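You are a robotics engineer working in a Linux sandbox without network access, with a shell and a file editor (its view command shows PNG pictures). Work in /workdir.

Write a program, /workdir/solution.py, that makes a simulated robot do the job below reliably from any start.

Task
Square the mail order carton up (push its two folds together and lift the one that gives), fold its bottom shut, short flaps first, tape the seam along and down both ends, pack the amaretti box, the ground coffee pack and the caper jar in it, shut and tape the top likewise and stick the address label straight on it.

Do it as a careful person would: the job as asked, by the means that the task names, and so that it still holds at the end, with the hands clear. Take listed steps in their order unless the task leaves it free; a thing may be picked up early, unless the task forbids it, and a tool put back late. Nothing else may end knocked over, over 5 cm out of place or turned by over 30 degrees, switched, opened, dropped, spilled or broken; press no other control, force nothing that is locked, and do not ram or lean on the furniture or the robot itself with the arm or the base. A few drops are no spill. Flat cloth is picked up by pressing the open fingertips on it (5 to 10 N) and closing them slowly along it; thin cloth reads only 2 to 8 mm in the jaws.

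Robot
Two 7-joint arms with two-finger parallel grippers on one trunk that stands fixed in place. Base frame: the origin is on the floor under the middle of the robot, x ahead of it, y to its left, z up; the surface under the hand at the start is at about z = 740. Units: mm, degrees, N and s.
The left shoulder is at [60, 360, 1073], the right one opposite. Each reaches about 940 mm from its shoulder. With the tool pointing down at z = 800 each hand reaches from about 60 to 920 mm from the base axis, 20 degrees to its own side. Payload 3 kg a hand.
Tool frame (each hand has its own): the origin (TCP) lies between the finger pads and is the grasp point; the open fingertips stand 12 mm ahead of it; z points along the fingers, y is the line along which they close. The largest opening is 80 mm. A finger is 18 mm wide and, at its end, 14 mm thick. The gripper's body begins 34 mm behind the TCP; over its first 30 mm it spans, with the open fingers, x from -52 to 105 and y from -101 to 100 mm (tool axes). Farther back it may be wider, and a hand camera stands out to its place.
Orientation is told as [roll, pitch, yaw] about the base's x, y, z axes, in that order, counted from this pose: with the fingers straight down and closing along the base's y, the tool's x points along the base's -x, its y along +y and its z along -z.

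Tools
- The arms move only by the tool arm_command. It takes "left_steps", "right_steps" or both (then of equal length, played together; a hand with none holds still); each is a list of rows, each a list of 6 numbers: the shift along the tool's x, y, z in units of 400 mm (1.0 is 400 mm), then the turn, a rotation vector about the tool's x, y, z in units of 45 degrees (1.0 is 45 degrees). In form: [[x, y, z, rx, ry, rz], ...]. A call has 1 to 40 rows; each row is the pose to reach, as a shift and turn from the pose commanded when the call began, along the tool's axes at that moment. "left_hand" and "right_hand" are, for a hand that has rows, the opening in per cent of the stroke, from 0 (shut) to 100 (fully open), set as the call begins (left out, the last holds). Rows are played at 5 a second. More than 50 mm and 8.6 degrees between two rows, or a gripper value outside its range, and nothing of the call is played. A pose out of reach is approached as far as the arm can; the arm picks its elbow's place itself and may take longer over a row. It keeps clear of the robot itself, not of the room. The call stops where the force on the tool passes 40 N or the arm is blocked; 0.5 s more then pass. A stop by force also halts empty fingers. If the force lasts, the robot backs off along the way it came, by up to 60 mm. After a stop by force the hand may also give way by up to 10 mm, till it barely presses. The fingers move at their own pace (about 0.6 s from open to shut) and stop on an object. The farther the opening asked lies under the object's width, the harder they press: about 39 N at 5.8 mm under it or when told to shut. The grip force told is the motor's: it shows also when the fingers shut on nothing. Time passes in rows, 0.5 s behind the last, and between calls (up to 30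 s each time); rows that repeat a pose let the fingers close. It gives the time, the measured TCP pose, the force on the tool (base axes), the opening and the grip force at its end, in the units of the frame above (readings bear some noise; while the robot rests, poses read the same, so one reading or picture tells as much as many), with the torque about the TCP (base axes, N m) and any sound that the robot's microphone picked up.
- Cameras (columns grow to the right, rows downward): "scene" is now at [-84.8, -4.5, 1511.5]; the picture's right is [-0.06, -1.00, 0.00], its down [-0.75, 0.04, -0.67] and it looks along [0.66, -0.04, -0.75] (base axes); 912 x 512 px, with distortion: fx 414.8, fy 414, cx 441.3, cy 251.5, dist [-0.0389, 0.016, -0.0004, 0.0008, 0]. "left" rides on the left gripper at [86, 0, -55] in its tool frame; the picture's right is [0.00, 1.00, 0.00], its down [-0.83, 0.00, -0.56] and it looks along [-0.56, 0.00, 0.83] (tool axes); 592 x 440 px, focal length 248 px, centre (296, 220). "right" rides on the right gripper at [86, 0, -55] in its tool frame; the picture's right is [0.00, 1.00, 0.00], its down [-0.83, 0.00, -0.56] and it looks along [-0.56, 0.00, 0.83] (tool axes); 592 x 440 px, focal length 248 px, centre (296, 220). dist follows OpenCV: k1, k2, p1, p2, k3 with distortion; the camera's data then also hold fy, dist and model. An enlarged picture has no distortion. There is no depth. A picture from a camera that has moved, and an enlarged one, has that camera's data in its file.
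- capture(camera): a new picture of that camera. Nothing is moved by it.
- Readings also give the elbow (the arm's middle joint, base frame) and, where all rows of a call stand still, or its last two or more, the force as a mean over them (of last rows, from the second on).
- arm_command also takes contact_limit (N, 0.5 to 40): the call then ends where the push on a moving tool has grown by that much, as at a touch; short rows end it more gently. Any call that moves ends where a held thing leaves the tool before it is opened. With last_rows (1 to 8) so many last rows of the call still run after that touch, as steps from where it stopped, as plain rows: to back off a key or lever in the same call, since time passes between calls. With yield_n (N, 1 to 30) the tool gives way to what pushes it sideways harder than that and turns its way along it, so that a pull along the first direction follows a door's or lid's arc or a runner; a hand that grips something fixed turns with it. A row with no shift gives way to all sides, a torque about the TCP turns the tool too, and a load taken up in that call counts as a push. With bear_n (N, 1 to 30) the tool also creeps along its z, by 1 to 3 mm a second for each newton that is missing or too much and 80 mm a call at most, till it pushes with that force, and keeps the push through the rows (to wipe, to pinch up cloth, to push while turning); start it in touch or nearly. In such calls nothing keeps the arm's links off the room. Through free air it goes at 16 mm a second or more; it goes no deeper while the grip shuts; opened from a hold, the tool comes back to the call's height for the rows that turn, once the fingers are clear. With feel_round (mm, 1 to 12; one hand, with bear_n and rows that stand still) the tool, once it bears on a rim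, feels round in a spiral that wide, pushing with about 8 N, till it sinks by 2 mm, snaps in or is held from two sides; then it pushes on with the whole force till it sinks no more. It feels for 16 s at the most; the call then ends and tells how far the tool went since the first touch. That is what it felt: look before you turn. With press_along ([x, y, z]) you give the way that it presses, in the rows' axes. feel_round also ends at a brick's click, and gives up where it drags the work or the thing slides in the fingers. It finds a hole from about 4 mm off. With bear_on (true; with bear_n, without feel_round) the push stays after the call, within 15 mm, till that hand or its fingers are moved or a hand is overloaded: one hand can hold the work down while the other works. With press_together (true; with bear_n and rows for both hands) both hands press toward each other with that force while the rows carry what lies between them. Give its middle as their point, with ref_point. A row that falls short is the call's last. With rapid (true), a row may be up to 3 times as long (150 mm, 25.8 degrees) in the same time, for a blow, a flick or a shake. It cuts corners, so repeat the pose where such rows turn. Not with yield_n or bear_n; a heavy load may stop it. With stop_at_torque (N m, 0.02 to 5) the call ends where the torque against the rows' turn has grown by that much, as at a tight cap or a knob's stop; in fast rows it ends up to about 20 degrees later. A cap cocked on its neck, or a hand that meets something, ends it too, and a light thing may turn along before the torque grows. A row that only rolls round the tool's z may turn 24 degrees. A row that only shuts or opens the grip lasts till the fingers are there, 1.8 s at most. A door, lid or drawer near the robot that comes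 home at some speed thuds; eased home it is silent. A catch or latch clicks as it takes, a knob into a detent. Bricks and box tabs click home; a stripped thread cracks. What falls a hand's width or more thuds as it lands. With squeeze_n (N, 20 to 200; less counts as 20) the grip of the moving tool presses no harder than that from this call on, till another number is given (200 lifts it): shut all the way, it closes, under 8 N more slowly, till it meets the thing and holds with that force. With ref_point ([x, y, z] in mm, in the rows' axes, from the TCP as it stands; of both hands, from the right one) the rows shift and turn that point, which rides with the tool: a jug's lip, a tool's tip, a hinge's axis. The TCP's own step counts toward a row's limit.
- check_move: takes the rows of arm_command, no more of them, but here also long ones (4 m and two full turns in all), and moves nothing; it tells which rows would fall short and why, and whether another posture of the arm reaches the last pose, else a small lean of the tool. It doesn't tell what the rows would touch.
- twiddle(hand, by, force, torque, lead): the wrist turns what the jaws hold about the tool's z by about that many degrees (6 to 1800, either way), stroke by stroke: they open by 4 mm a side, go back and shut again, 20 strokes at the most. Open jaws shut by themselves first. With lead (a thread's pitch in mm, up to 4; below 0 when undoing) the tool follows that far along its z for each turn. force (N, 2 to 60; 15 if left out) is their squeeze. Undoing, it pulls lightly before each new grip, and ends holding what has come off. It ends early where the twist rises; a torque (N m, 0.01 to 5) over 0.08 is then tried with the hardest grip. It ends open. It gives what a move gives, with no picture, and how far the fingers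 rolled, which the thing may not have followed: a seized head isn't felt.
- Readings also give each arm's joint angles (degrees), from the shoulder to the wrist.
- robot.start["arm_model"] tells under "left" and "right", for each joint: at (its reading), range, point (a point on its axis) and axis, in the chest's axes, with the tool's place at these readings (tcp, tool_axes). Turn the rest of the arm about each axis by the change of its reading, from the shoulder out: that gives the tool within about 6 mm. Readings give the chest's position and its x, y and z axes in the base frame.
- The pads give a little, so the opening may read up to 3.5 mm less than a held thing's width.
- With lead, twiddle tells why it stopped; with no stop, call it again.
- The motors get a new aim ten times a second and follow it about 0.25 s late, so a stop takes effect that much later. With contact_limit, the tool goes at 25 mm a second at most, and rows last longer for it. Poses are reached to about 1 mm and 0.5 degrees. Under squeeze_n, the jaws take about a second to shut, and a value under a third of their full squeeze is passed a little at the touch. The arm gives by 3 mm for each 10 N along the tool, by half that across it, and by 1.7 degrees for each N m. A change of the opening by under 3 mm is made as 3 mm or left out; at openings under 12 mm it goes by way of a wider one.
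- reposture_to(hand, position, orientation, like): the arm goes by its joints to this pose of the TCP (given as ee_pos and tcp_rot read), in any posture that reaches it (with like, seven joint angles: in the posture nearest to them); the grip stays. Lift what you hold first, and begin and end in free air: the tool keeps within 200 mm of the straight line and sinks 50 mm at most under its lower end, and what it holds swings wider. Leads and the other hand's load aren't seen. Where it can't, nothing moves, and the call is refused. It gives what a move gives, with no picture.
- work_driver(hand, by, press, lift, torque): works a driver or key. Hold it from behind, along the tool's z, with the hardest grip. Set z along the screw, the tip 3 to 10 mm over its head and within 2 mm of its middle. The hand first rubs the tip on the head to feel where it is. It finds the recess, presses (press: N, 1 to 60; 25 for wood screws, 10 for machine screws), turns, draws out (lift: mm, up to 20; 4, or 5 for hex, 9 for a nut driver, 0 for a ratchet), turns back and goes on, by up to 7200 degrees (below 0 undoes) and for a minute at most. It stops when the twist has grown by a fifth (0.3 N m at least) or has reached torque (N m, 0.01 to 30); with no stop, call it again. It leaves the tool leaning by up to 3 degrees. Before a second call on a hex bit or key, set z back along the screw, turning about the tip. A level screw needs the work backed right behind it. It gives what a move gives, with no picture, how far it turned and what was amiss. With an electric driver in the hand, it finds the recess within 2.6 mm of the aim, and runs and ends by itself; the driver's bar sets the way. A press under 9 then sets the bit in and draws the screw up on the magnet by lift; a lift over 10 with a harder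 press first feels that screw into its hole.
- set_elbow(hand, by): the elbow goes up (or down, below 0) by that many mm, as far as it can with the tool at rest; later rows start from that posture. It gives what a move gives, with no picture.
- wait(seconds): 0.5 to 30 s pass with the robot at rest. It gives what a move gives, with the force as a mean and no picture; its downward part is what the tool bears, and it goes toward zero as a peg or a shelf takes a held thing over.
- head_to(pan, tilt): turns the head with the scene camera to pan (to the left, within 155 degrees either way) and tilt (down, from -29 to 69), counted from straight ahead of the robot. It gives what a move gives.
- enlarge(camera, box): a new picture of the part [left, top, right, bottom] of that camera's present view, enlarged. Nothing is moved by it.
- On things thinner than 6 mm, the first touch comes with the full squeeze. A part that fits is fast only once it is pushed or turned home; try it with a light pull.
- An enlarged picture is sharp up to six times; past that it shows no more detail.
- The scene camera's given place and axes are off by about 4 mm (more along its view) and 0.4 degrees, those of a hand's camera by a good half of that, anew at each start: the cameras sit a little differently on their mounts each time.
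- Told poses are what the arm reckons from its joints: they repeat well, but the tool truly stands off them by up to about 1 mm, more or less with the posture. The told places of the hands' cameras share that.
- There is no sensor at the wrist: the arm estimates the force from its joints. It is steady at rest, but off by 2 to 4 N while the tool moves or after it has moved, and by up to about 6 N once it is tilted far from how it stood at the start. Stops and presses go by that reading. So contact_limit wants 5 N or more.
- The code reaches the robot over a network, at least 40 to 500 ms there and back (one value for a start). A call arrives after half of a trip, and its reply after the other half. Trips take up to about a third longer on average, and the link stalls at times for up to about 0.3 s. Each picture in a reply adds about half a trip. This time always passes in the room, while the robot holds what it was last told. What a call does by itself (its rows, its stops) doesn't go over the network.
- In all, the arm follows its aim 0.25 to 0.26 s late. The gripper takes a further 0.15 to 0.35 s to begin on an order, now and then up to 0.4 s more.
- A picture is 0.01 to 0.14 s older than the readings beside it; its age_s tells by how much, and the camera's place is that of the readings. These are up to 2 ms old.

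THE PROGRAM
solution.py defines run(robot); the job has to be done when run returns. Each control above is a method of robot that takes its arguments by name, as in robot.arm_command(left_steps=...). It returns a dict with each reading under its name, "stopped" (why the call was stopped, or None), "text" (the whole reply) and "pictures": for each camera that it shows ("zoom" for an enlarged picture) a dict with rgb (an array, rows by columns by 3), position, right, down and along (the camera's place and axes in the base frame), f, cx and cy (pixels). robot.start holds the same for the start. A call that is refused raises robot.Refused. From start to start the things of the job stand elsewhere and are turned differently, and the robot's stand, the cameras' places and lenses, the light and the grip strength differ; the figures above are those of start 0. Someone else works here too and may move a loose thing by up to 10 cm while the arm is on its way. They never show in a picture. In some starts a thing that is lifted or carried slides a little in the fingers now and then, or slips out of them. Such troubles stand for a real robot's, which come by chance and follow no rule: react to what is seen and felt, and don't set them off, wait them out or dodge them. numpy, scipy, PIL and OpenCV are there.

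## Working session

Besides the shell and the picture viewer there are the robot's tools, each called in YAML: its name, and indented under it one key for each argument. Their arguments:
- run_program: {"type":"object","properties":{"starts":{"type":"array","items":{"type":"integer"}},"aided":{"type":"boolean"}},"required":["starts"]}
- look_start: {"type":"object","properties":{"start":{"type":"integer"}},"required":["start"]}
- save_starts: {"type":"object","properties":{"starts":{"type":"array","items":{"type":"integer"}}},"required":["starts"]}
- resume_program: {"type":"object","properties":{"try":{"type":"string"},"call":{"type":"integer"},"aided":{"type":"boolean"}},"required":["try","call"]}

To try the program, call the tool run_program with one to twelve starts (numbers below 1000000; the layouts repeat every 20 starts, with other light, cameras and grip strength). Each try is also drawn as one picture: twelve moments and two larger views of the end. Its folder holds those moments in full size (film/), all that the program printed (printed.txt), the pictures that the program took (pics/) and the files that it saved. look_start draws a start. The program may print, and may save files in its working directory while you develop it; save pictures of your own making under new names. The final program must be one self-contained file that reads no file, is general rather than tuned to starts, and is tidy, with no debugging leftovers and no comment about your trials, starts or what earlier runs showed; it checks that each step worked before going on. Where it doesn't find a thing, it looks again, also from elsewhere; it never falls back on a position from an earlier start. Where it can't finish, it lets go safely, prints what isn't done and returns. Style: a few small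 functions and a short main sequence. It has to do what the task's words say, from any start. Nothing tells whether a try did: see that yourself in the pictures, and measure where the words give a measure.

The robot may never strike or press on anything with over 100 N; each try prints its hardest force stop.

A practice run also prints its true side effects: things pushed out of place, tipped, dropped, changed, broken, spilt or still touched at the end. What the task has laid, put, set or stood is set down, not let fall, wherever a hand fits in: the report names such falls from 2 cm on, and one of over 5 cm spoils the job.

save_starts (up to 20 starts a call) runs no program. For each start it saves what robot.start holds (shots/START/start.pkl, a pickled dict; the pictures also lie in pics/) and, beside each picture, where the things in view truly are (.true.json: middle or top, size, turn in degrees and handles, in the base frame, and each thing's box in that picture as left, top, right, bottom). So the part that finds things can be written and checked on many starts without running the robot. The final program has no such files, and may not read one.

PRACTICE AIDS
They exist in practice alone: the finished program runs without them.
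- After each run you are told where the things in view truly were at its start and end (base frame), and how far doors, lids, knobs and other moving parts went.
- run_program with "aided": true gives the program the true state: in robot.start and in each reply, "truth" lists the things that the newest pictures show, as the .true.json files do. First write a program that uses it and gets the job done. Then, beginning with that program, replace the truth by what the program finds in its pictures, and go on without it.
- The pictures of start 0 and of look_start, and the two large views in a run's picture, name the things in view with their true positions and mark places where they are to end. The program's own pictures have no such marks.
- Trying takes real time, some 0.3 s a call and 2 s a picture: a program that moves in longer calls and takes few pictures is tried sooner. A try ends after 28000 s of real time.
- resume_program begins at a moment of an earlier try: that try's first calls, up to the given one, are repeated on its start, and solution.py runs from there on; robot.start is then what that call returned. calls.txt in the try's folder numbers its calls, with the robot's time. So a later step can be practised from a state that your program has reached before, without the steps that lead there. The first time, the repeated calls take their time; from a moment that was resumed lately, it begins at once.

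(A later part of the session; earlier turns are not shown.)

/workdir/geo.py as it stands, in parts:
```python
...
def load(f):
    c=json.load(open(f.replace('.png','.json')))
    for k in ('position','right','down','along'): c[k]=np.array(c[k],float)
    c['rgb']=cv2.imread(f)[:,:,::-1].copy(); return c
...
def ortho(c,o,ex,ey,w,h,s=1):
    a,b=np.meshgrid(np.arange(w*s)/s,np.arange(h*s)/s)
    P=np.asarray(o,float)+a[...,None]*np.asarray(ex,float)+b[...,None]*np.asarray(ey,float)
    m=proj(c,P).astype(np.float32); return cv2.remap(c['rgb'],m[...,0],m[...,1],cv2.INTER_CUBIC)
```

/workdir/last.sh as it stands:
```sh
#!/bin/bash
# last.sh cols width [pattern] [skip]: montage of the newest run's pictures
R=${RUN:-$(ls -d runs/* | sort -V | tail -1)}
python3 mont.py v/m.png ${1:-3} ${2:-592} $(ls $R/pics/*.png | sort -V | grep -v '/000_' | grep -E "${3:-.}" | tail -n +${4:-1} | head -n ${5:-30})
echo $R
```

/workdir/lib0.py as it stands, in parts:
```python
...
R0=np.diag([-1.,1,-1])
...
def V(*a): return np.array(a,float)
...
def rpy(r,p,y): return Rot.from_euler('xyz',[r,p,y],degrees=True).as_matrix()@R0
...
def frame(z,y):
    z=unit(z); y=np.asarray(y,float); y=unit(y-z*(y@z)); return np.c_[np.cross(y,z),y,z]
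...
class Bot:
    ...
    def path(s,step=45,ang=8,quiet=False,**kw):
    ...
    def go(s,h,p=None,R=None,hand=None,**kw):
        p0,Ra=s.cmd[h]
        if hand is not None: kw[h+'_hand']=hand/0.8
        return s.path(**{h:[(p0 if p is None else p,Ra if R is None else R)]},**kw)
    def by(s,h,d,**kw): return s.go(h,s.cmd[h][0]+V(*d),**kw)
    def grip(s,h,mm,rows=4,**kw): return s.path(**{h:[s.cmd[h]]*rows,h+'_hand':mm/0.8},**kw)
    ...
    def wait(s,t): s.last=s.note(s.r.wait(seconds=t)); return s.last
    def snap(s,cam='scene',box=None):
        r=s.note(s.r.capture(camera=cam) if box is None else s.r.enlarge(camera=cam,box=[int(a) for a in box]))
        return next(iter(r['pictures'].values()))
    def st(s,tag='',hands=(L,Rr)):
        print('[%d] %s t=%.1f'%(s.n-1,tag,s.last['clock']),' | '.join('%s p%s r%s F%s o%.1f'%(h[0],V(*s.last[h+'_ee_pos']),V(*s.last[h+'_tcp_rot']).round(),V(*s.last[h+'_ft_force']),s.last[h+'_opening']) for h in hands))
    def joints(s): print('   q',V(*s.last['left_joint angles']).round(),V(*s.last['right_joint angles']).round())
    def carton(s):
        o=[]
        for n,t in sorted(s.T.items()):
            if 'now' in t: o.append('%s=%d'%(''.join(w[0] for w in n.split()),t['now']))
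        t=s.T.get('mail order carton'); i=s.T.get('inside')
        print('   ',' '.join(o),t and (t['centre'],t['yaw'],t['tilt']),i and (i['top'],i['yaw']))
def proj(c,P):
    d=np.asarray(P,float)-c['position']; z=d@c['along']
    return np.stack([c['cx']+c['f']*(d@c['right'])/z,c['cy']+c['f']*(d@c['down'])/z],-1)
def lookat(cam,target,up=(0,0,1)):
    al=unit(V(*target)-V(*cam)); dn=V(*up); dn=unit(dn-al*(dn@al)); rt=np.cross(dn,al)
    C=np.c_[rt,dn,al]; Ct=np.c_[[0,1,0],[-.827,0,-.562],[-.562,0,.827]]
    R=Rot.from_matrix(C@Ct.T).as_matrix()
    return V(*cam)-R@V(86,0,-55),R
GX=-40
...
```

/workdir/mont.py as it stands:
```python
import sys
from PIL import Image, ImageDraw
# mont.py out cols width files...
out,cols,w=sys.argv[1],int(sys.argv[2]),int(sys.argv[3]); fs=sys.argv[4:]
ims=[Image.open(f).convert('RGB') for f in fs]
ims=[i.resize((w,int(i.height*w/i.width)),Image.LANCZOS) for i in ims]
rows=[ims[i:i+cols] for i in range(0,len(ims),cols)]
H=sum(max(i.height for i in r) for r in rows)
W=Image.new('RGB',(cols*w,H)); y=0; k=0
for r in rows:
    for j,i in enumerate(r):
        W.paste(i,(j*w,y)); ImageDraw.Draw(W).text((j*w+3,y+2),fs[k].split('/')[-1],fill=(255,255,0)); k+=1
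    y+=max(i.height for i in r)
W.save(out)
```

resume_program:
  try: "017_start9"
  call: 109
  aided: true

```text
start 9: the program ran to its end; ended at 198 s after 35 calls; force stops 4, the hardest at 52 N; side effects: parcel gun is still touched; parcel back bottom is still touched; parcel front bottom is still touched; picture: runs/018_start9/film.png
truly, at the start (base frame, mm): mail order carton middle [560.0, -135.0, 742.0], turned -90.0 degrees; amaretti box middle [468.0, 77.0, 765.0], turned 88.0 degrees; mail order carton inside top [510.0, -135.0, 818.0], turned -90.0 degrees; ground coffee pack middle [444.0, 243.0, 762.0], turned -133.0 degrees; caper jar middle [576.0, 191.0, 770.0], turned 104.0 degrees; address label middle [665.0, 150.0, 815.0], turned -90.0 degrees; label feeder middle [691.0, 150.0, 777.0], turned -90.0 degrees; mail order carton back bottom flap middle [466.0, -285.0, 751.0], turned to 0.0 degrees (shut 90.0, open 0.0); mail order carton back wall middle [560.0, -285.0, 751.0], turned to 178.0 degrees (shut 90.0, open 0.0); mail order carton front bottom flap middle [466.0, -135.0, 742.0], turned to 0.0 degrees (shut 90.0, open 0.0); mail order carton left bottom flap middle [470.0, -100.0, 748.0], turned to 0.0 degrees (shut 90.0, open 0.0); mail order carton left wall middle [560.0, -100.0, 748.0], turned to 2.0 degrees (shut 90.0, open 0.0); mail order carton back top flap middle [654.0, -285.0, 751.0], turned to 0.0 degrees (shut 90.0, open 0.0); mail order carton front top flap middle [654.0, -135.0, 742.0], turned to 0.0 degrees (shut 90.0, open 0.0); mail order carton left top flap middle [650.0, -100.0, 748.0], turned to 0.0 degrees (shut 90.0, open 0.0)
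truly, at the end (base frame, mm): mail order carton middle [627.0, -206.0, 871.0], turned 0.0 degrees; amaretti box middle [467.0, 81.0, 765.0], turned 89.0 degrees; mail order carton inside top [627.0, -129.0, 921.0], turned 0.0 degrees; ground coffee pack middle [444.0, 243.0, 762.0], turned -133.0 degrees; caper jar middle [576.0, 191.0, 770.0], turned 104.0 degrees; address label middle [665.0, 150.0, 815.0], turned -90.0 degrees; mail order carton left bottom flap middle [553.0, -129.0, 926.0], turned to 85.3 degrees (shut 90.0, open 0.0); red tape gun middle [633.0, -563.0, 1029.0], turned 10.0 degrees; mail order carton front bottom flap middle [627.0, -206.0, 965.0], turned to -0.2 degrees (shut 90.0, open 0.0); mail order carton back bottom flap middle [627.0, -53.0, 965.0], turned to 1.2 degrees (shut 90.0, open 0.0); mail order carton left wall middle [515.0, -129.0, 871.0], turned to 89.7 degrees (shut 90.0, open 0.0); mail order carton back wall middle [627.0, -52.0, 871.0], turned to 90.3 degrees (shut 90.0, open 0.0); mail order carton right wall middle [739.0, -129.0, 871.0], turned to 89.7 degrees (shut 90.0, open 0.0); mail order carton left top flap middle [514.0, -129.0, 782.0], turned to -1.3 degrees (shut 90.0, open 0.0); mail order carton front top flap middle [627.0, -205.0, 778.0], turned to 1.5 degrees (shut 90.0, open 0.0); mail order carton back top flap middle [627.0, -52.0, 778.0], turned to 0.0 degrees (shut 90.0, open 0.0)
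truly, parts that move: mail order carton back bottom flap turns from 90 (shut) to 0 (open) degrees: 0 at the start, -2.1 to 11.8 on the way, 1.2 at the end; mail order carton back wall turns from 90 (shut) to 0 (open) degrees: 178 at the start, 90.1 to 178 on the way, 90.3 at the end; mail order carton front bottom flap turns from 90 (shut) to 0 (open) degrees: 0 at the start, -0.6 to 11.9 on the way, -0.2 at the end; mail order carton left bottom flap turns from 90 (shut) to 0 (open) degrees: 0 at the start, 0 to 160.7 on the way, 85.3 at the end; mail order carton left wall turns from 90 (shut) to 0 (open) degrees: 2 at the start, 2 to 89.9 on the way, 89.7 at the end; mail order carton back top flap turns from 90 (shut) to 0 (open) degrees: 0 at the start, 0 to 0.8 on the way, 0 at the end; mail order carton front top flap turns from 90 (shut) to 0 (open) degrees: 0 at the start, 0 to 1.8 on the way, 1.5 at the end; mail order carton left top flap turns from 90 (shut) to 0 (open) degrees: 0 at the start, -1.3 to 0 on the way, -1.3 at the end
 90.] F[-1.1 -3.3  0.8] o79.8
    bbf=11 btf=0 bw=90 fbf=11 ftf=1 lbf=85 ltf=-1 lw=89 rbf=76 rtf=1 rw=89 ([627.0, -205.0, 871.0], 0.0, 90) ([627.0, -128.0, 921.0], 0.0)
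  resync left [626.  -89.2 948.6] [639.6 -45.2 979.4] 1.0
  resync right [ 626.  -164.8  948.6] [ 632.6 -210.9  980.3] 1.5
  [17] stopped in row 5 (left hand): the force on the tool passed its limit at 49 N (the readings are from after the stop); the commanded pose is now the measured one
[17] 85 t=172.9 l p[639.6 -45.2 979.4] r[  0. -29. -90.] F[0.6 5.7 1.4] o79.8 | r p[ 632.6 -210.9  980.3] r[ -0. -29.  90.] F[-1.  -3.7  0.6] o79.8
    bbf=11 btf=0 bw=90 fbf=11 ftf=1 lbf=85 ltf=-1 lw=89 rbf=76 rtf=1 rw=89 ([627.0, -205.0, 871.0], 0.0, 90) ([627.0, -128.0, 921.0], 0.0)
  resync left [626.  -61.  980.6] [642.5 -43.5 972.1] 1.3
  resync right [ 626.  -193.   980.6] [ 633.7 -212.7  974.2] 1.8
  [19] stopped in row 4 (right hand): the force on the tool passed its limit at 52 N (the readings are from after the stop); the commanded pose is now the measured one
[20] free t=175.7 l p[ 625.1    6.9 1060.1] r[ -0. -30. -90.] F[-0.2  0.8  0.4] o79.8 | r p[ 625.1 -261.9 1060.6] r[  0. -30.  90.] F[-0.6  2.3 -0.9] o79.8
    bbf=1 btf=0 bw=90 fbf=1 ftf=1 lbf=85 ltf=-1 lw=89 rbf=76 rtf=1 rw=89 ([627.0, -205.0, 871.0], 0.0, 90) ([627.0, -129.0, 921.0], 0.0)
[ 627. -129.    0.]
[29] hold t=192.8 l p[ 577.6 -132.1  968.7] r[ 0. -0.  0.] F[-1.8  1.7 14.1] o55.8 | r p[ 596.3 -586.8 1027.8] r[ 0.  0. 10.] F[ 0.5 -0.6 -3.3] o21.9
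    bbf=1 btf=0 bw=90 fbf=0 ftf=1 lbf=85 ltf=-1 lw=89 rbf=76 rtf=1 rw=89 ([627.0, -205.0, 871.0], 0.0, 90) ([627.0, -129.0, 921.0], 0.0)
  resync left [ 577. -129.  946.] [ 577.7 -134.6  968.5] 1.0
[31] hold t=194.6 l p[ 577.7 -134.6  968.5] r[ 0. -1.  0.] F[-6.5  2.7 35.6] o55.8 | r p[ 595.5 -586.8 1028.3] r[ 0.  0. 10.] F[ 0.5 -0.6 -3.4] o21.9
    bbf=2 btf=0 bw=90 fbf=0 ftf=1 lbf=85 ltf=-1 lw=89 rbf=76 rtf=1 rw=89 ([627.0, -206.0, 871.0], 0.0, 90) ([627.0, -129.0, 921.0], 0.0)
  resync left [ 577. -129.  941.] [ 578.9 -134.2  968.8] 0.0
  [33] stopped in row 4 (left hand): the force on the tool passed its limit at 42 N (the readings are from after the stop); the commanded pose is now the measured one
[34] hold t=197.7 l p[ 579.  -134.1  968.8] r[ 0. -1.  0.] F[-1.7  0.4  1.6] o55.8 | r p[ 596.3 -586.8 1027.8] r[ 0.  0. 10.] F[ 0.5 -0.7 -3.6] o21.9
    bbf=1 btf=0 bw=90 fbf=0 ftf=1 lbf=85 ltf=-1 lw=89 rbf=76 rtf=1 rw=89 ([627.0, -206.0, 871.0], 0.0, 90) ([627.0, -129.0, 921.0], 0.0)
```

```bash
cd /workdir && ./last.sh 3 560 . 2; head -12 runs/018*/printed.txt | cut -c1-200
```

```text
runs/018_start9
[6]  t=158.4 l p[ 590.8  -53.1 1004.8] r[ 0. -0.  0.] F[-1.5  0.   0.3] o3.3 | r p[ 449.9 -560.  1100.1] r[-0.  0.  0.] F[0.5 2.  0.3] o79.8
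    bbf=-2 btf=0 bw=92 fbf=0 ftf=0 lbf=85 ltf=-1 lw=87 rbf=76 rtf=1 rw=87 ([625.0, -203.0, 884.0], 0.0, 87) ([625.0, -129.0, 937.0], 0.0)
[10]  t=163.4 l p[ 591.1  -53.1 1046.4] r[ 0. -0.  0.] F[-0.2  1.2  0.1] o30.3 | r p[ 449.9 -559.9 1100.1] r[-0.  0.  0.] F[0.5 2.  0.4] o79.8
    bbf=0 btf=0 bw=92 fbf=0 ftf=0 lbf=85 ltf=-1 lw=87 rbf=76 rtf=1 rw=87 ([626.0, -204.0, 871.0], 0.0, 90) ([626.0, -127.0, 921.0], 0.0)
[ 626. -127.    0.]
[13]  t=168.2 l p[627.1 -21.  995.2] r[  0. -30. -90.] F[ 0.   1.5 -0.1] o79.8 | r p[ 626.1 -233.5  994.3] r[  0. -30.  90.] F[ 0.4  2.5 -1. ] o79.8
    bbf=0 btf=0 bw=92 fbf=0 ftf=0 lbf=85 ltf=-1 lw=87 rbf=76 rtf=1 rw=87 ([626.0, -204.0, 871.0], 0.0, 90) ([626.0, -127.0, 921.0], 0.0)
   q [  2.  24.  30. 106.  22.  39. -77.] [  15.   10.  -10.  119.   40.   55. -109.]
  resync left [626.  -85.1 964.5] [636.1 -46.5 984.5] 0.6
  resync right [ 626.  -168.9  964.5] [ 630.5 -208.9  986.3] 0.8
  [15] stopped in row 12 (left hand): the force on the tool passed its limit at 45 N (the readings are from after the stop); the commanded pose is now the measured one
[15] 60 t=171.2 l p[636.1 -46.5 984.5] r[  0. -29. -90.] F[0.  6.6 1.4] o79.8 | r p[ 630.5 -208.9  986.3] r[ -0. -29.  90.] F[-1.1 -3.3  0.8] o79.8
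```

View /workdir/v/m.png

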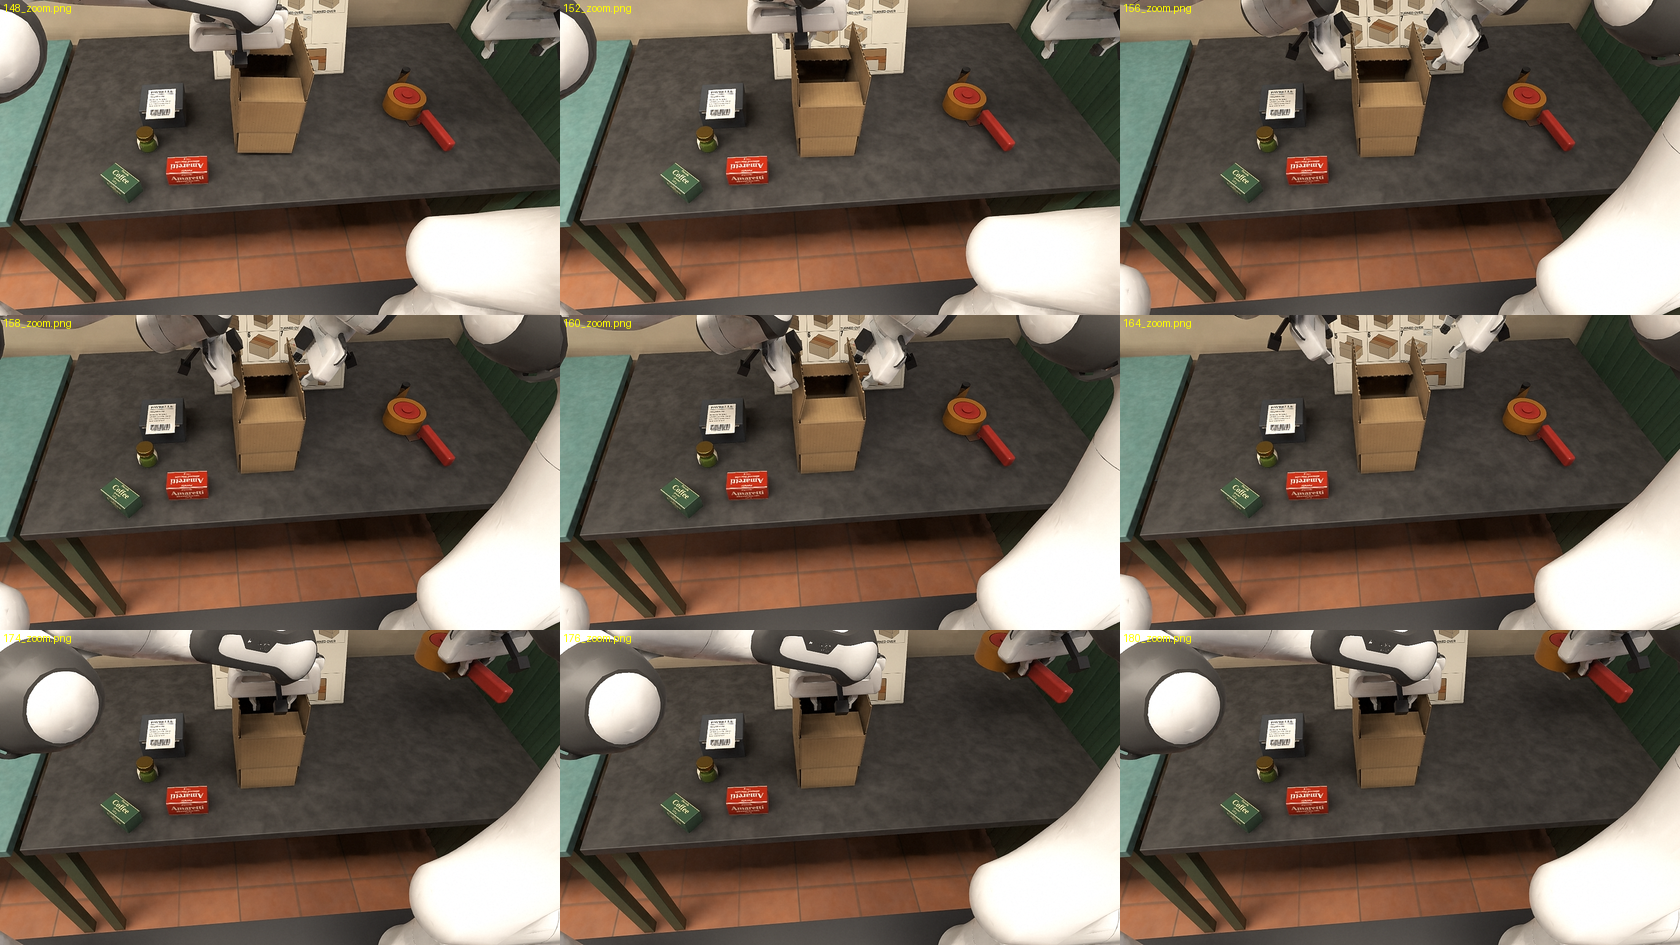

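```bash
cd /workdir
cat lib0.py - > solution.py <<'E'
def run(robot):
    b=Bot(robot)
    P=V(560,100,1000)
    b.go(L,P,rpy(0,0,0),hand=80)
    p,R=lookat(P+(-26,-380,40),P+(-26,0,40),(0,0,1))
    b.go(Rr,p,R); b.st(); c=b.snap(Rr)
    def z():
        u,v=proj(c,P+(-20,0,55)); b.snap(Rr,(u-115,v-85,u+115,v+85)); b.st()
    z(); b.go(L,P,rpy(0,0,-90)); z(); b.grip(L,0); z(); b.go(L,P,rpy(0,0,-180)); z()
E
```

```text
(no output)
```

run_program:
  starts: [9]
  aided: true

```text
start 9: the program ran to its end; ended at 14 s after 10 calls; force stops 0; side effects: none; picture: runs/019_start9/film.png
truly, at the start (base frame, mm): mail order carton middle [560.0, -135.0, 742.0], turned -90.0 degrees; amaretti box middle [468.0, 77.0, 765.0], turned 88.0 degrees; mail order carton inside top [510.0, -135.0, 818.0], turned -90.0 degrees; ground coffee pack middle [444.0, 243.0, 762.0], turned -133.0 degrees; caper jar middle [576.0, 191.0, 770.0], turned 104.0 degrees; address label middle [665.0, 150.0, 815.0], turned -90.0 degrees; label feeder middle [691.0, 150.0, 777.0], turned -90.0 degrees; mail order carton back bottom flap middle [466.0, -285.0, 751.0], turned to 0.0 degrees (shut 90.0, open 0.0); mail order carton back wall middle [560.0, -285.0, 751.0], turned to 178.0 degrees (shut 90.0, open 0.0); mail order carton front bottom flap middle [466.0, -135.0, 742.0], turned to 0.0 degrees (shut 90.0, open 0.0); mail order carton left bottom flap middle [470.0, -100.0, 748.0], turned to 0.0 degrees (shut 90.0, open 0.0); mail order carton left wall middle [560.0, -100.0, 748.0], turned to 2.0 degrees (shut 90.0, open 0.0); mail order carton back top flap middle [654.0, -285.0, 751.0], turned to 0.0 degrees (shut 90.0, open 0.0); mail order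 carton front top flap middle [654.0, -135.0, 742.0], turned to 0.0 degrees (shut 90.0, open 0.0); mail order carton left top flap middle [650.0, -100.0, 748.0], turned to 0.0 degrees (shut 90.0, open 0.0)
truly, at the end (base frame, mm): mail order carton middle [560.0, -135.0, 742.0], turned -90.0 degrees; amaretti box middle [468.0, 77.0, 765.0], turned 88.0 degrees; mail order carton inside top [510.0, -135.0, 818.0], turned -90.0 degrees; ground coffee pack middle [444.0, 243.0, 762.0], turned -133.0 degrees; caper jar middle [576.0, 191.0, 770.0], turned 104.0 degrees; address label middle [665.0, 150.0, 815.0], turned -90.0 degrees; label feeder middle [691.0, 150.0, 777.0], turned -90.0 degrees; mail order carton left wall middle [560.0, -100.0, 748.0], turned to 2.0 degrees (shut 90.0, open 0.0); mail order carton left top flap middle [650.0, -100.0, 748.0], turned to 0.0 degrees (shut 90.0, open 0.0); mail order carton left bottom flap middle [470.0, -100.0, 748.0], turned to 0.0 degrees (shut 90.0, open 0.0); mail order carton back wall middle [560.0, -285.0, 751.0], turned to 178.0 degrees (shut 90.0, open 0.0); mail order carton front bottom flap middle [466.0, -135.0, 742.0], turned to 0.0 degrees (shut 90.0, open 0.0); mail order carton back bottom flap middle [466.0, -285.0, 751.0], turned to 0.0 degrees (shut 90.0, open 0.0); mail order carton front top flap middle [654.0, -135.0, 742.0], turned to 0.0 degrees (shut 90.0, open 0.0); mail order carton back top flap middle [654.0, -285.0, 751.0], turned to 0.0 degrees (shut 90.0, open 0.0)
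truly, parts that move: mail order carton back bottom flap turns from 90 (shut) to 0 (open) degrees: 0 at the start, 0 to 0 on the way, 0 at the end; mail order carton back wall turns from 90 (shut) to 0 (open) degrees: 178 at the start, 178 to 178 on the way, 178 at the end; mail order carton front bottom flap turns from 90 (shut) to 0 (open) degrees: 0 at the start, 0 to 0 on the way, 0 at the end; mail order carton left bottom flap turns from 90 (shut) to 0 (open) degrees: 0 at the start, 0 to 0 on the way, 0 at the end; mail order carton left wall turns from 90 (shut) to 0 (open) degrees: 2 at the start, 2 to 2 on the way, 2 at the end; mail order carton back top flap turns from 90 (shut) to 0 (open) degrees: 0 at the start, 0 to 0 on the way, 0 at the end; mail order carton front top flap turns from 90 (shut) to 0 (open) degrees: 0 at the start, 0 to 0 on the way, 0 at the end; mail order carton left top flap turns from 90 (shut) to 0 (open) degrees: 0 at the start, 0 to 0 on the way, 0 at the end
[2]  t=4.7 l p[559.6 100.  999.7] r[0. 0. 0.] F[0.2 0.5 0.9] o80.1 | r p[ 534.2 -186.1 1080.4] r[  0. -56.  90.] F[-1.8  1.5 -1. ] o80.1
[4]  t=4.7 l p[559.6 100.  999.7] r[0. 0. 0.] F[0.2 0.5 0.9] o80.1 | r p[ 534.2 -186.1 1080.4] r[  0. -56.  90.] F[-1.8  1.5 -1. ] o80.1
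[6]  t=8.1 l p[559.3  99.8 999.5] r[ -0.   0. -90.] F[-0.4 -0.4  1.7] o80.1 | r p[ 534.  -186.4 1080.4] r[  0. -56.  90.] F[-1.9  1.4 -0.8] o80.1
[8]  t=10.5 l p[559.2  99.8 999.8] r[ -0.   0. -90.] F[-1.1 -0.6  0.9] o0.0 | r p[ 534.  -186.4 1080.4] r[  0. -56.  90.] F[-2.   1.5 -0.8] o80.1
[10]  t=13.7 l p[560.  100.  999.9] r[ -0.  -0. 180.] F[-0.4  0.4  1.4] o0.0 | r p[ 534.  -186.3 1080.4] r[  0. -56.  90.] F[-1.6  1.4 -0.7] o80.1
```

```bash
cd /workdir && cat > t1.py <<'E'
from geo import *
import glob
R=sorted(glob.glob('runs/*'))[-1]
out=[]
for f in sorted(glob.glob(R+'/pics/*zoom.png')):
    c=load(f); im=ortho(c,(560-130,100,1000+160),(1,0,0),(0,0,-1),260,190,3)
    im=np.ascontiguousarray(im[:,:,::-1])
    for x in range(-120,121,20):
        cv2.line(im,((x+130)*3,0),((x+130)*3,570),(0,255,255) if x else (0,0,255),1); cv2.putText(im,str(x),((x+130)*3+2,12),0,.4,(0,255,255))
    for z in range(-20,160,20):
        cv2.line(im,(0,(160-z)*3),(780,(160-z)*3),(0,255,255) if z else (0,0,255),1); cv2.putText(im,str(z),(2,(160-z)*3-2),0,.4,(0,255,255))
    out.append(im)
cv2.imwrite('v/m.png',np.vstack([np.hstack(out[:2]),np.hstack(out[2:4])]))
E
python3 t1.py
```

```text
(no output)
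```

View /workdir/v/m.png

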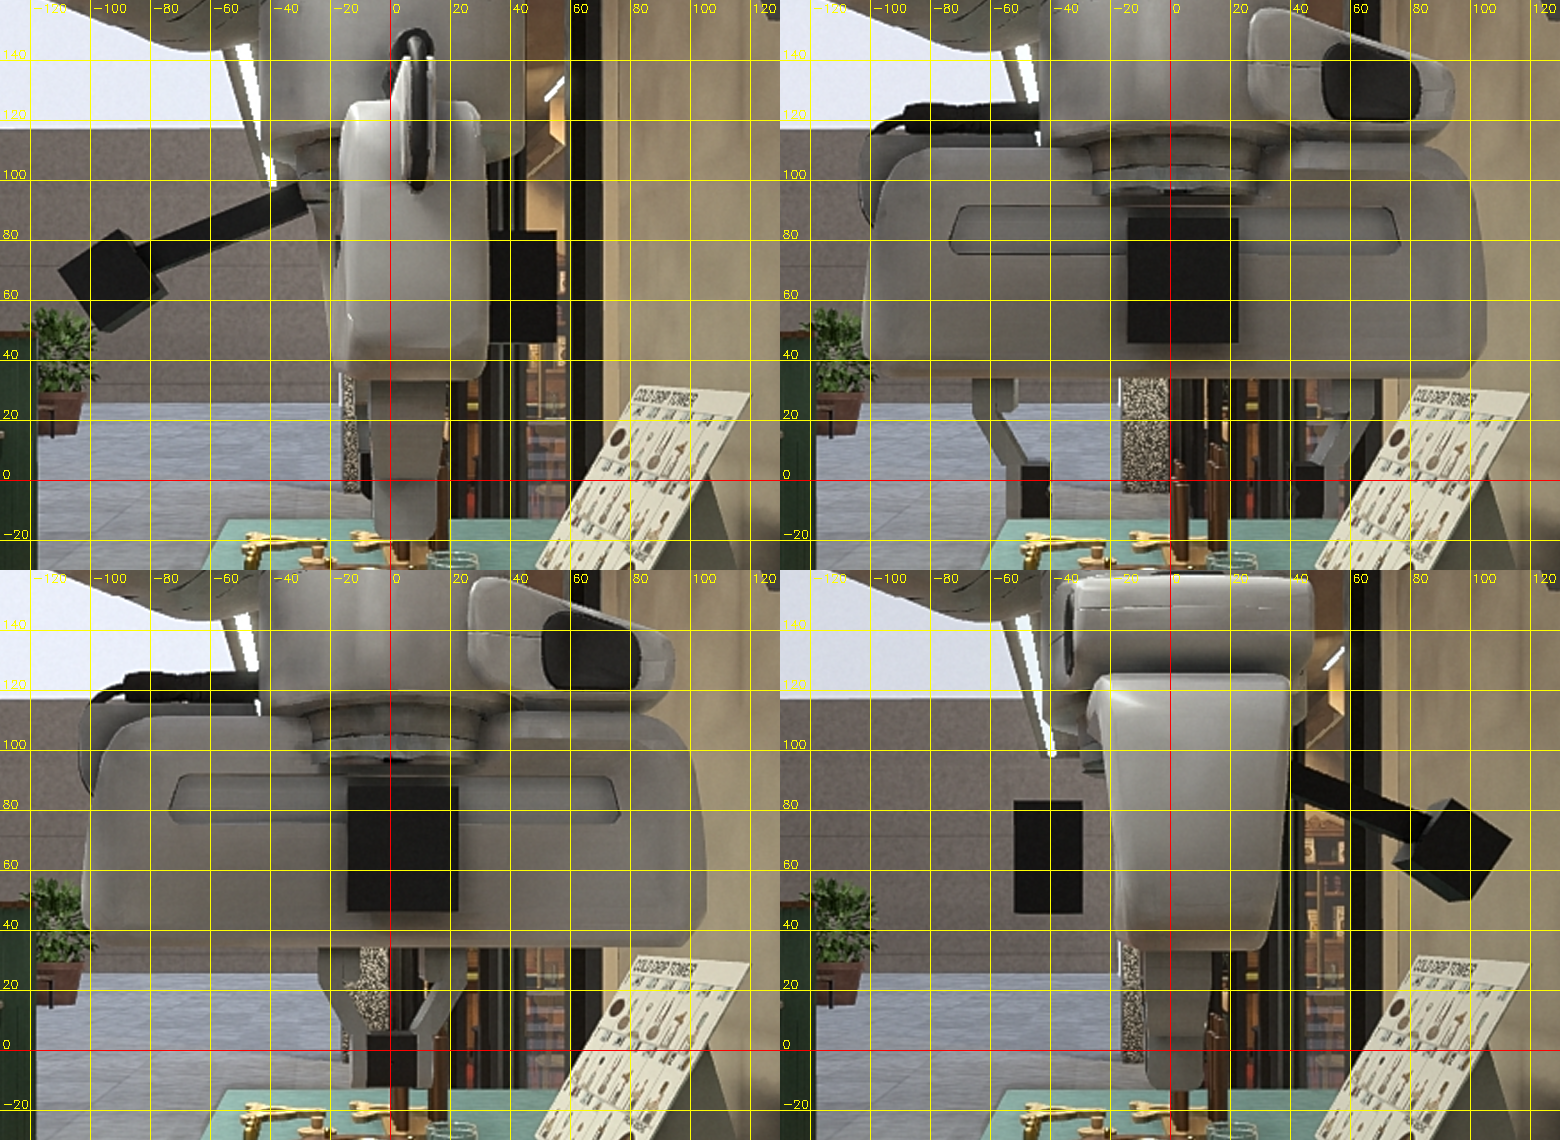

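```bash
cd /workdir
cat lib0.py - > solution.py <<'E'
def run(robot):
    b=Bot(robot)
    def look(tag=''): b.st(tag); b.snap('scene',(300,100,660,400)); b.carton()
    c=V(626,-127.5,927.5)
    def P(s,z,sg,be=40,l=0):
        o=sg*Y; zt=-np.cos(np.radians(be))*Z-np.sin(np.radians(be))*o; R=frame(zt,sg*X)
        return c+o*s+Z*z+l*X-12*zt,R
    def arc(ph,r=50,be=40):
        ph=np.radians(ph); n=2+9*abs(np.cos(np.radians(be)+ph)); return (76.5-r*np.sin(ph)+n*np.cos(ph),r*np.cos(ph)+n*np.sin(ph))
    b.path(left=[P(150,120,1)],right=[P(42,100,-1,0)],left_hand=100,right_hand=95)
    b.path(left=[P(100,55,1)],right=[P(42,20,-1,0)],step=15); look(); b.joints()
    b.path(right=[P(42,-12,-1,0)],step=6); look('held')
    b.path(left=[P(*arc(a),1) for a in range(0,51,10)],step=6); look('50')
    b.path(left=[P(*arc(a),1) for a in range(55,81,5)],step=6); look('80')
    b.path(right=[P(42,100,-1,0)],step=15)
    b.path(left=[P(*arc(a),1) for a in (84,88,90,92)],step=2); look('92')
    b.path(right=[P(130,110,-1),P(100,55,-1)],step=20); look()
    b.path(right=[P(*arc(a),-1) for a in range(0,81,10)]+[P(*arc(a),-1) for a in (84,88,90)],step=6); look('B')
    b.path(left=[P(*arc(a),1) for a in range(80,29,-10)]+[P(130,110,1)],right=[P(*arc(a),-1) for a in range(80,29,-10)]+[P(130,110,-1)],step=15); look('free')
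    g=b.T['red tape gun']; R=rpy(0,0,g['yaw']); gx=-R[:,0]; gy=R[:,1]
    p=V(*g['centre'])+GX*gx-16*gy
    b.go(Rr,p+250*Z,R,hand=52); b.go(Rr,p+30*Z); b.go(Rr,p,step=10); b.grip(Rr,0,5); b.by(Rr,(0,0,60),step=10); b.by(Rr,(0,0,200))
    c=V(*b.T['inside']['top']); c[2]=0; print(c)
    b.go(L,c+(-50,0,1020),R0,hand=56); b.go(L,c+(-50,0,960),step=6); look('hold')
    b.go(L,c+(-50,0,941),step=2); b.wait(1); look('hold')
E
```

```text
(no output)
```

resume_program:
  try: "018_start9"
  call: 120
  aided: true

```text
start 9: the program crashed; ended at 192 s after 18 calls; force stops 0; side effects: none; picture: runs/020_start9/film.png
truly, at the start (base frame, mm): mail order carton middle [560.0, -135.0, 742.0], turned -90.0 degrees; amaretti box middle [468.0, 77.0, 765.0], turned 88.0 degrees; mail order carton inside top [510.0, -135.0, 818.0], turned -90.0 degrees; ground coffee pack middle [444.0, 243.0, 762.0], turned -133.0 degrees; caper jar middle [576.0, 191.0, 770.0], turned 104.0 degrees; address label middle [665.0, 150.0, 815.0], turned -90.0 degrees; label feeder middle [691.0, 150.0, 777.0], turned -90.0 degrees; mail order carton back bottom flap middle [466.0, -285.0, 751.0], turned to 0.0 degrees (shut 90.0, open 0.0); mail order carton back wall middle [560.0, -285.0, 751.0], turned to 178.0 degrees (shut 90.0, open 0.0); mail order carton front bottom flap middle [466.0, -135.0, 742.0], turned to 0.0 degrees (shut 90.0, open 0.0); mail order carton left bottom flap middle [470.0, -100.0, 748.0], turned to 0.0 degrees (shut 90.0, open 0.0); mail order carton left wall middle [560.0, -100.0, 748.0], turned to 2.0 degrees (shut 90.0, open 0.0); mail order carton back top flap middle [654.0, -285.0, 751.0], turned to 0.0 degrees (shut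 90.0, open 0.0); mail order carton front top flap middle [654.0, -135.0, 742.0], turned to 0.0 degrees (shut 90.0, open 0.0); mail order carton left top flap middle [650.0, -100.0, 748.0], turned to 0.0 degrees (shut 90.0, open 0.0)
truly, at the end (base frame, mm): mail order carton middle [627.0, -270.0, 871.0], turned 0.0 degrees; amaretti box middle [467.0, 81.0, 765.0], turned 89.0 degrees; mail order carton inside top [627.0, -193.0, 921.0], turned 0.0 degrees; ground coffee pack middle [444.0, 243.0, 762.0], turned -133.0 degrees; caper jar middle [576.0, 191.0, 770.0], turned 104.0 degrees; address label middle [665.0, 150.0, 815.0], turned -90.0 degrees; mail order carton front bottom flap middle [627.0, -267.0, 965.0], turned to 3.6 degrees (shut 90.0, open 0.0); mail order carton back bottom flap middle [634.0, -117.0, 965.0], turned to 1.1 degrees (shut 90.0, open 0.0); mail order carton left bottom flap middle [556.0, -194.0, 926.0], turned to 85.6 degrees (shut 90.0, open 0.0); mail order carton right bottom flap middle [705.0, -192.0, 932.0], turned to 76.7 degrees (shut 90.0, open 0.0); mail order carton back wall middle [634.0, -116.0, 871.0], turned to 92.4 degrees (shut 90.0, open 0.0); mail order carton left wall middle [518.0, -192.0, 871.0], turned to 87.6 degrees (shut 90.0, open 0.0); mail order carton right wall middle [742.0, -193.0, 871.0], turned to 87.6 degrees (shut 90.0, open 0.0); mail order carton front top flap middle [627.0, -270.0, 778.0], turned to -0.1 degrees (shut 90.0, open 0.0); mail order carton left top flap middle [518.0, -192.0, 782.0], turned to -1.3 degrees (shut 90.0, open 0.0); mail order carton back top flap middle [634.0, -117.0, 778.0], turned to 0.7 degrees (shut 90.0, open 0.0)
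truly, parts that move: mail order carton back bottom flap turns from 90 (shut) to 0 (open) degrees: 0 at the start, -2.1 to 5.9 on the way, 1.1 at the end; mail order carton back wall turns from 90 (shut) to 0 (open) degrees: 178 at the start, 91.3 to 178 on the way, 92.4 at the end; mail order carton front bottom flap turns from 90 (shut) to 0 (open) degrees: 0 at the start, -0.6 to 16.3 on the way, 3.6 at the end; mail order carton left bottom flap turns from 90 (shut) to 0 (open) degrees: 0 at the start, 0 to 107.1 on the way, 85.6 at the end; mail order carton left wall turns from 90 (shut) to 0 (open) degrees: 2 at the start, 2 to 88.7 on the way, 87.6 at the end; mail order carton back top flap turns from 90 (shut) to 0 (open) degrees: 0 at the start, 0 to 1.7 on the way, 0.7 at the end; mail order carton front top flap turns from 90 (shut) to 0 (open) degrees: 0 at the start, -0.2 to 11 on the way, -0.1 at the end; mail order carton left top flap turns from 90 (shut) to 0 (open) degrees: 0 at the start, -1.3 to 0 on the way, -1.3 at the end
 q [ -1.  25.  33. 109.  39.  36. -92.] [ 14.  16.   5. 115.  -2.  49. -70.]
[4] held t=170.6 l p[626.1 -20.4 991.5] r[  0. -40. -90.] F[ 0.1  1.4 -0.4] o79.8 | r p[ 626.  -169.4  928.2] r[ 0.  0. 90.] F[-0.3 -0.1  2.7] o75.9
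    bbf=0 btf=0 bw=92 fbf=0 ftf=0 lbf=99 ltf=-1 lw=87 rbf=98 rtf=1 rw=87 ([627.0, -204.0, 871.0], 0.0, 90) ([626.0, -127.0, 921.0], 0.0)
[6] 50 t=174.1 l p[626.9 -78.6 972. ] r[  0. -40. -90.] F[-0.9  6.6  2.8] o79.8 | r p[ 626.5 -171.7  928.8] r[ 0.  0. 90.] F[-1.  -5.5  3.6] o75.6
    bbf=5 btf=0 bw=92 fbf=4 ftf=5 lbf=107 ltf=-1 lw=87 rbf=105 rtf=1 rw=87 ([627.0, -232.0, 869.0], 0.0, 81) ([627.0, -164.0, 930.0], 0.0)
[8] 80 t=176.1 l p[627.7 -88.2 952.8] r[  0. -40. -90.] F[-0.6 10.1  1.6] o79.8 | r p[ 626.5 -172.   928.7] r[ 0.  0. 90.] F[-0.7 -6.9  3.2] o75.9
    bbf=3 btf=0 bw=92 fbf=13 ftf=11 lbf=105 ltf=-1 lw=87 rbf=103 rtf=1 rw=87 ([627.0, -249.0, 868.0], 0.0, 84) ([627.0, -179.0, 926.0], 0.0)
[11] 92 t=180.3 l p[625.9 -93.9 943.2] r[  0. -40. -90.] F[0.5 0.8 0.7] o79.8 | r p[ 625.7 -169.5 1039.7] r[ 0.  0. 90.] F[-1.9  0.4  1.8] o75.9
    bbf=-1 btf=0 bw=92 fbf=1 ftf=11 lbf=86 ltf=-1 lw=87 rbf=76 rtf=1 rw=87 ([627.0, -313.0, 871.0], 0.0, 90) ([627.0, -237.0, 921.0], 0.0)
[13]  t=182.9 l p[625.9 -94.1 943.5] r[  0. -40. -90.] F[-0.2  2.  -0.4] o79.8 | r p[ 626.5 -235.6  991.9] r[ -0. -40.  90.] F[-1.6  1.2  0.1] o75.9
    bbf=-1 btf=0 bw=92 fbf=1 ftf=0 lbf=86 ltf=-1 lw=87 rbf=76 rtf=1 rw=87 ([627.0, -313.0, 871.0], 0.0, 90) ([627.0, -237.0, 921.0], 0.0)
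[15] B t=188.1 l p[626.1 -92.9 943.8] r[  0. -40. -90.] F[-0.1  5.2  0.3] o79.8 | r p[ 627.1 -164.3  948.2] r[ -1. -39.  90.] F[-0.7 -3.4  7.1] o75.9
    bbf=0 btf=1 bw=92 fbf=16 ftf=0 lbf=86 ltf=-1 lw=87 rbf=83 rtf=1 rw=87 ([627.0, -264.0, 871.0], -1.0, 90) ([629.0, -187.0, 921.0], -1.0)
[17] free t=191.5 l p[ 626.3    9.9 1046.7] r[  0. -40. -90.] F[0.8 1.8 0.1] o79.8 | r p[ 625.7 -265.4 1046.7] r[ -0. -40.  90.] F[-1.4  3.4 -1.4] o75.9
    bbf=1 btf=0 bw=92 fbf=3 ftf=0 lbf=85 ltf=-1 lw=87 rbf=76 rtf=1 rw=87 ([627.0, -270.0, 871.0], 0.0, 90) ([627.0, -193.0, 921.0], 0.0)
Traceback (most recent call last):
  File "solution.py", line 102, in run
    g=b.T['red tape gun']; R=rpy(0,0,g['yaw']); gx=-R[:,0]; gy=R[:,1]
      ~~~^^^^^^^^^^^^^^^^
KeyError: 'red tape gun'
```

```bash
cd /workdir && ./last.sh 4 450 . 2; head -12 runs/020*/printed.txt | cut -c1-200
```

```text
runs/020_start9
[2]  t=168.7 l p[626.  -20.4 991.5] r[  0. -40. -90.] F[0.3 0.6 0.4] o79.8 | r p[ 625.5 -169.8  959.6] r[ 0.  0. 90.] F[-0.4  0.6  1.2] o75.9
    bbf=0 btf=0 bw=92 fbf=0 ftf=0 lbf=85 ltf=-1 lw=87 rbf=76 rtf=1 rw=87 ([626.0, -204.0, 871.0], 0.0, 90) ([626.0, -127.0, 921.0], 0.0)
   q [ -1.  25.  33. 109.  39.  36. -92.] [ 14.  16.   5. 115.  -2.  49. -70.]
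[4] held t=170.6 l p[626.1 -20.4 991.5] r[  0. -40. -90.] F[ 0.1  1.4 -0.4] o79.8 | r p[ 626.  -169.4  928.2] r[ 0.  0. 90.] F[-0.3 -0.1  2.7] o75.9
    bbf=0 btf=0 bw=92 fbf=0 ftf=0 lbf=99 ltf=-1 lw=87 rbf=98 rtf=1 rw=87 ([627.0, -204.0, 871.0], 0.0, 90) ([626.0, -127.0, 921.0], 0.0)
[6] 50 t=174.1 l p[626.9 -78.6 972. ] r[  0. -40. -90.] F[-0.9  6.6  2.8] o79.8 | r p[ 626.5 -171.7  928.8] r[ 0.  0. 90.] F[-1.  -5.5  3.6] o75.6
    bbf=5 btf=0 bw=92 fbf=4 ftf=5 lbf=107 ltf=-1 lw=87 rbf=105 rtf=1 rw=87 ([627.0, -232.0, 869.0], 0.0, 81) ([627.0, -164.0, 930.0], 0.0)
[8] 80 t=176.1 l p[627.7 -88.2 952.8] r[  0. -40. -90.] F[-0.6 10.1  1.6] o79.8 | r p[ 626.5 -172.   928.7] r[ 0.  0. 90.] F[-0.7 -6.9  3.2] o75.9
    bbf=3 btf=0 bw=92 fbf=13 ftf=11 lbf=105 ltf=-1 lw=87 rbf=103 rtf=1 rw=87 ([627.0, -249.0, 868.0], 0.0, 84) ([627.0, -179.0, 926.0], 0.0)
[11] 92 t=180.3 l p[625.9 -93.9 943.2] r[  0. -40. -90.] F[0.5 0.8 0.7] o79.8 | r p[ 625.7 -169.5 1039.7] r[ 0.  0. 90.] F[-1.9  0.4  1.8] o75.9
    bbf=-1 btf=0 bw=92 fbf=1 ftf=11 lbf=86 ltf=-1 lw=87 rbf=76 rtf=1 rw=87 ([627.0, -313.0, 871.0], 0.0, 90) ([627.0, -237.0, 921.0], 0.0)
[13]  t=182.9 l p[625.9 -94.1 943.5] r[  0. -40. -90.] F[-0.2  2.  -0.4] o79.8 | r p[ 626.5 -235.6  991.9] r[ -0. -40.  90.] F[-1.6  1.2  0.1] o75.9
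```

View /workdir/v/m.png

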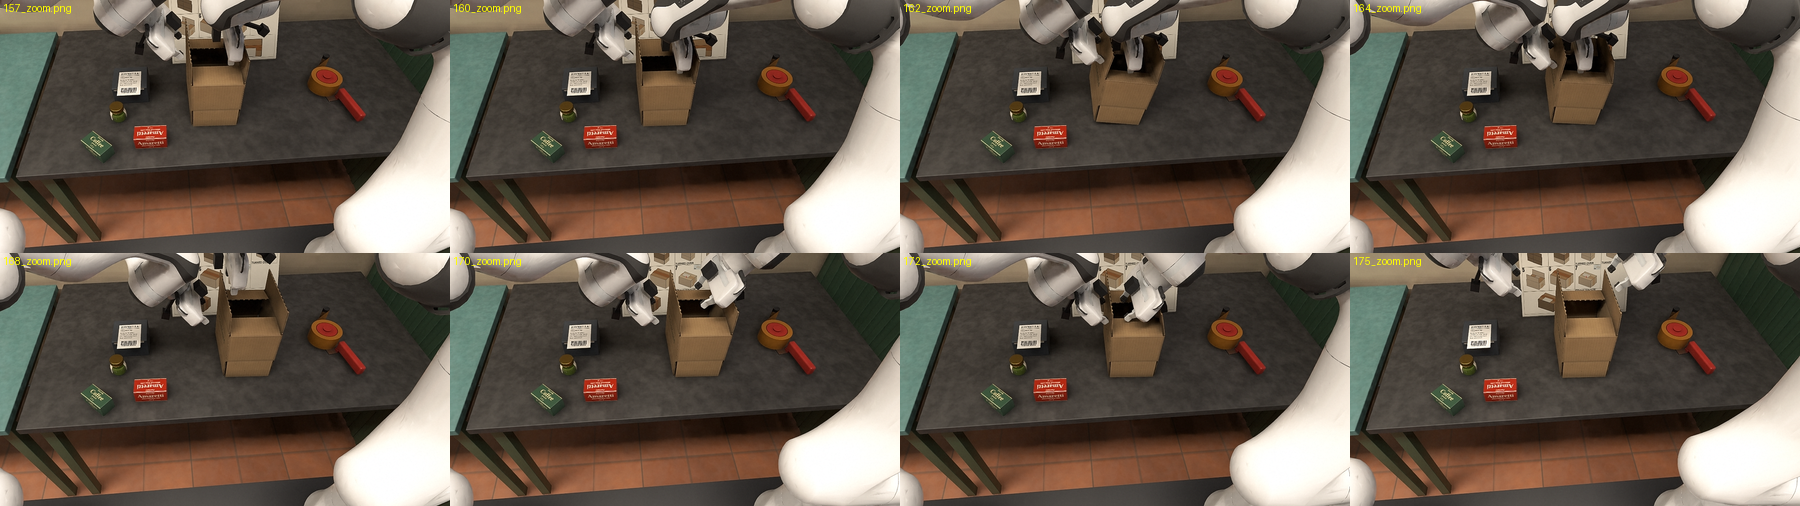

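```bash
cd /workdir && python3 - <<'E'
s=open('solution.py').read()
s=s.replace("def arc(ph,r=50,be=40):\n","def arc(ph,be=40):\n        r=max(40,62-.5*ph)\n")
s=s.replace("P(100,55,1)","P(100,64,1)").replace("P(100,55,-1)","P(100,64,-1)")
s=s.replace("g=b.T['red tape gun'];","g={'centre':(634,-566,769),'yaw':10};")
s=s.replace("    b.path(left=[P(*arc(a),1) for a in range(0,51,10)],step=6); look('50')\n","    b.path(left=[P(*arc(a),1) for a in range(0,21,5)],step=6); look('20')\n    b.path(left=[P(*arc(a),1) for a in range(25,51,5)],step=6); look('50')\n    if b.T['back bottom flap']['now']<30: return\n")
open('solution.py','w').write(s)
E
```

```text
(no output)
```

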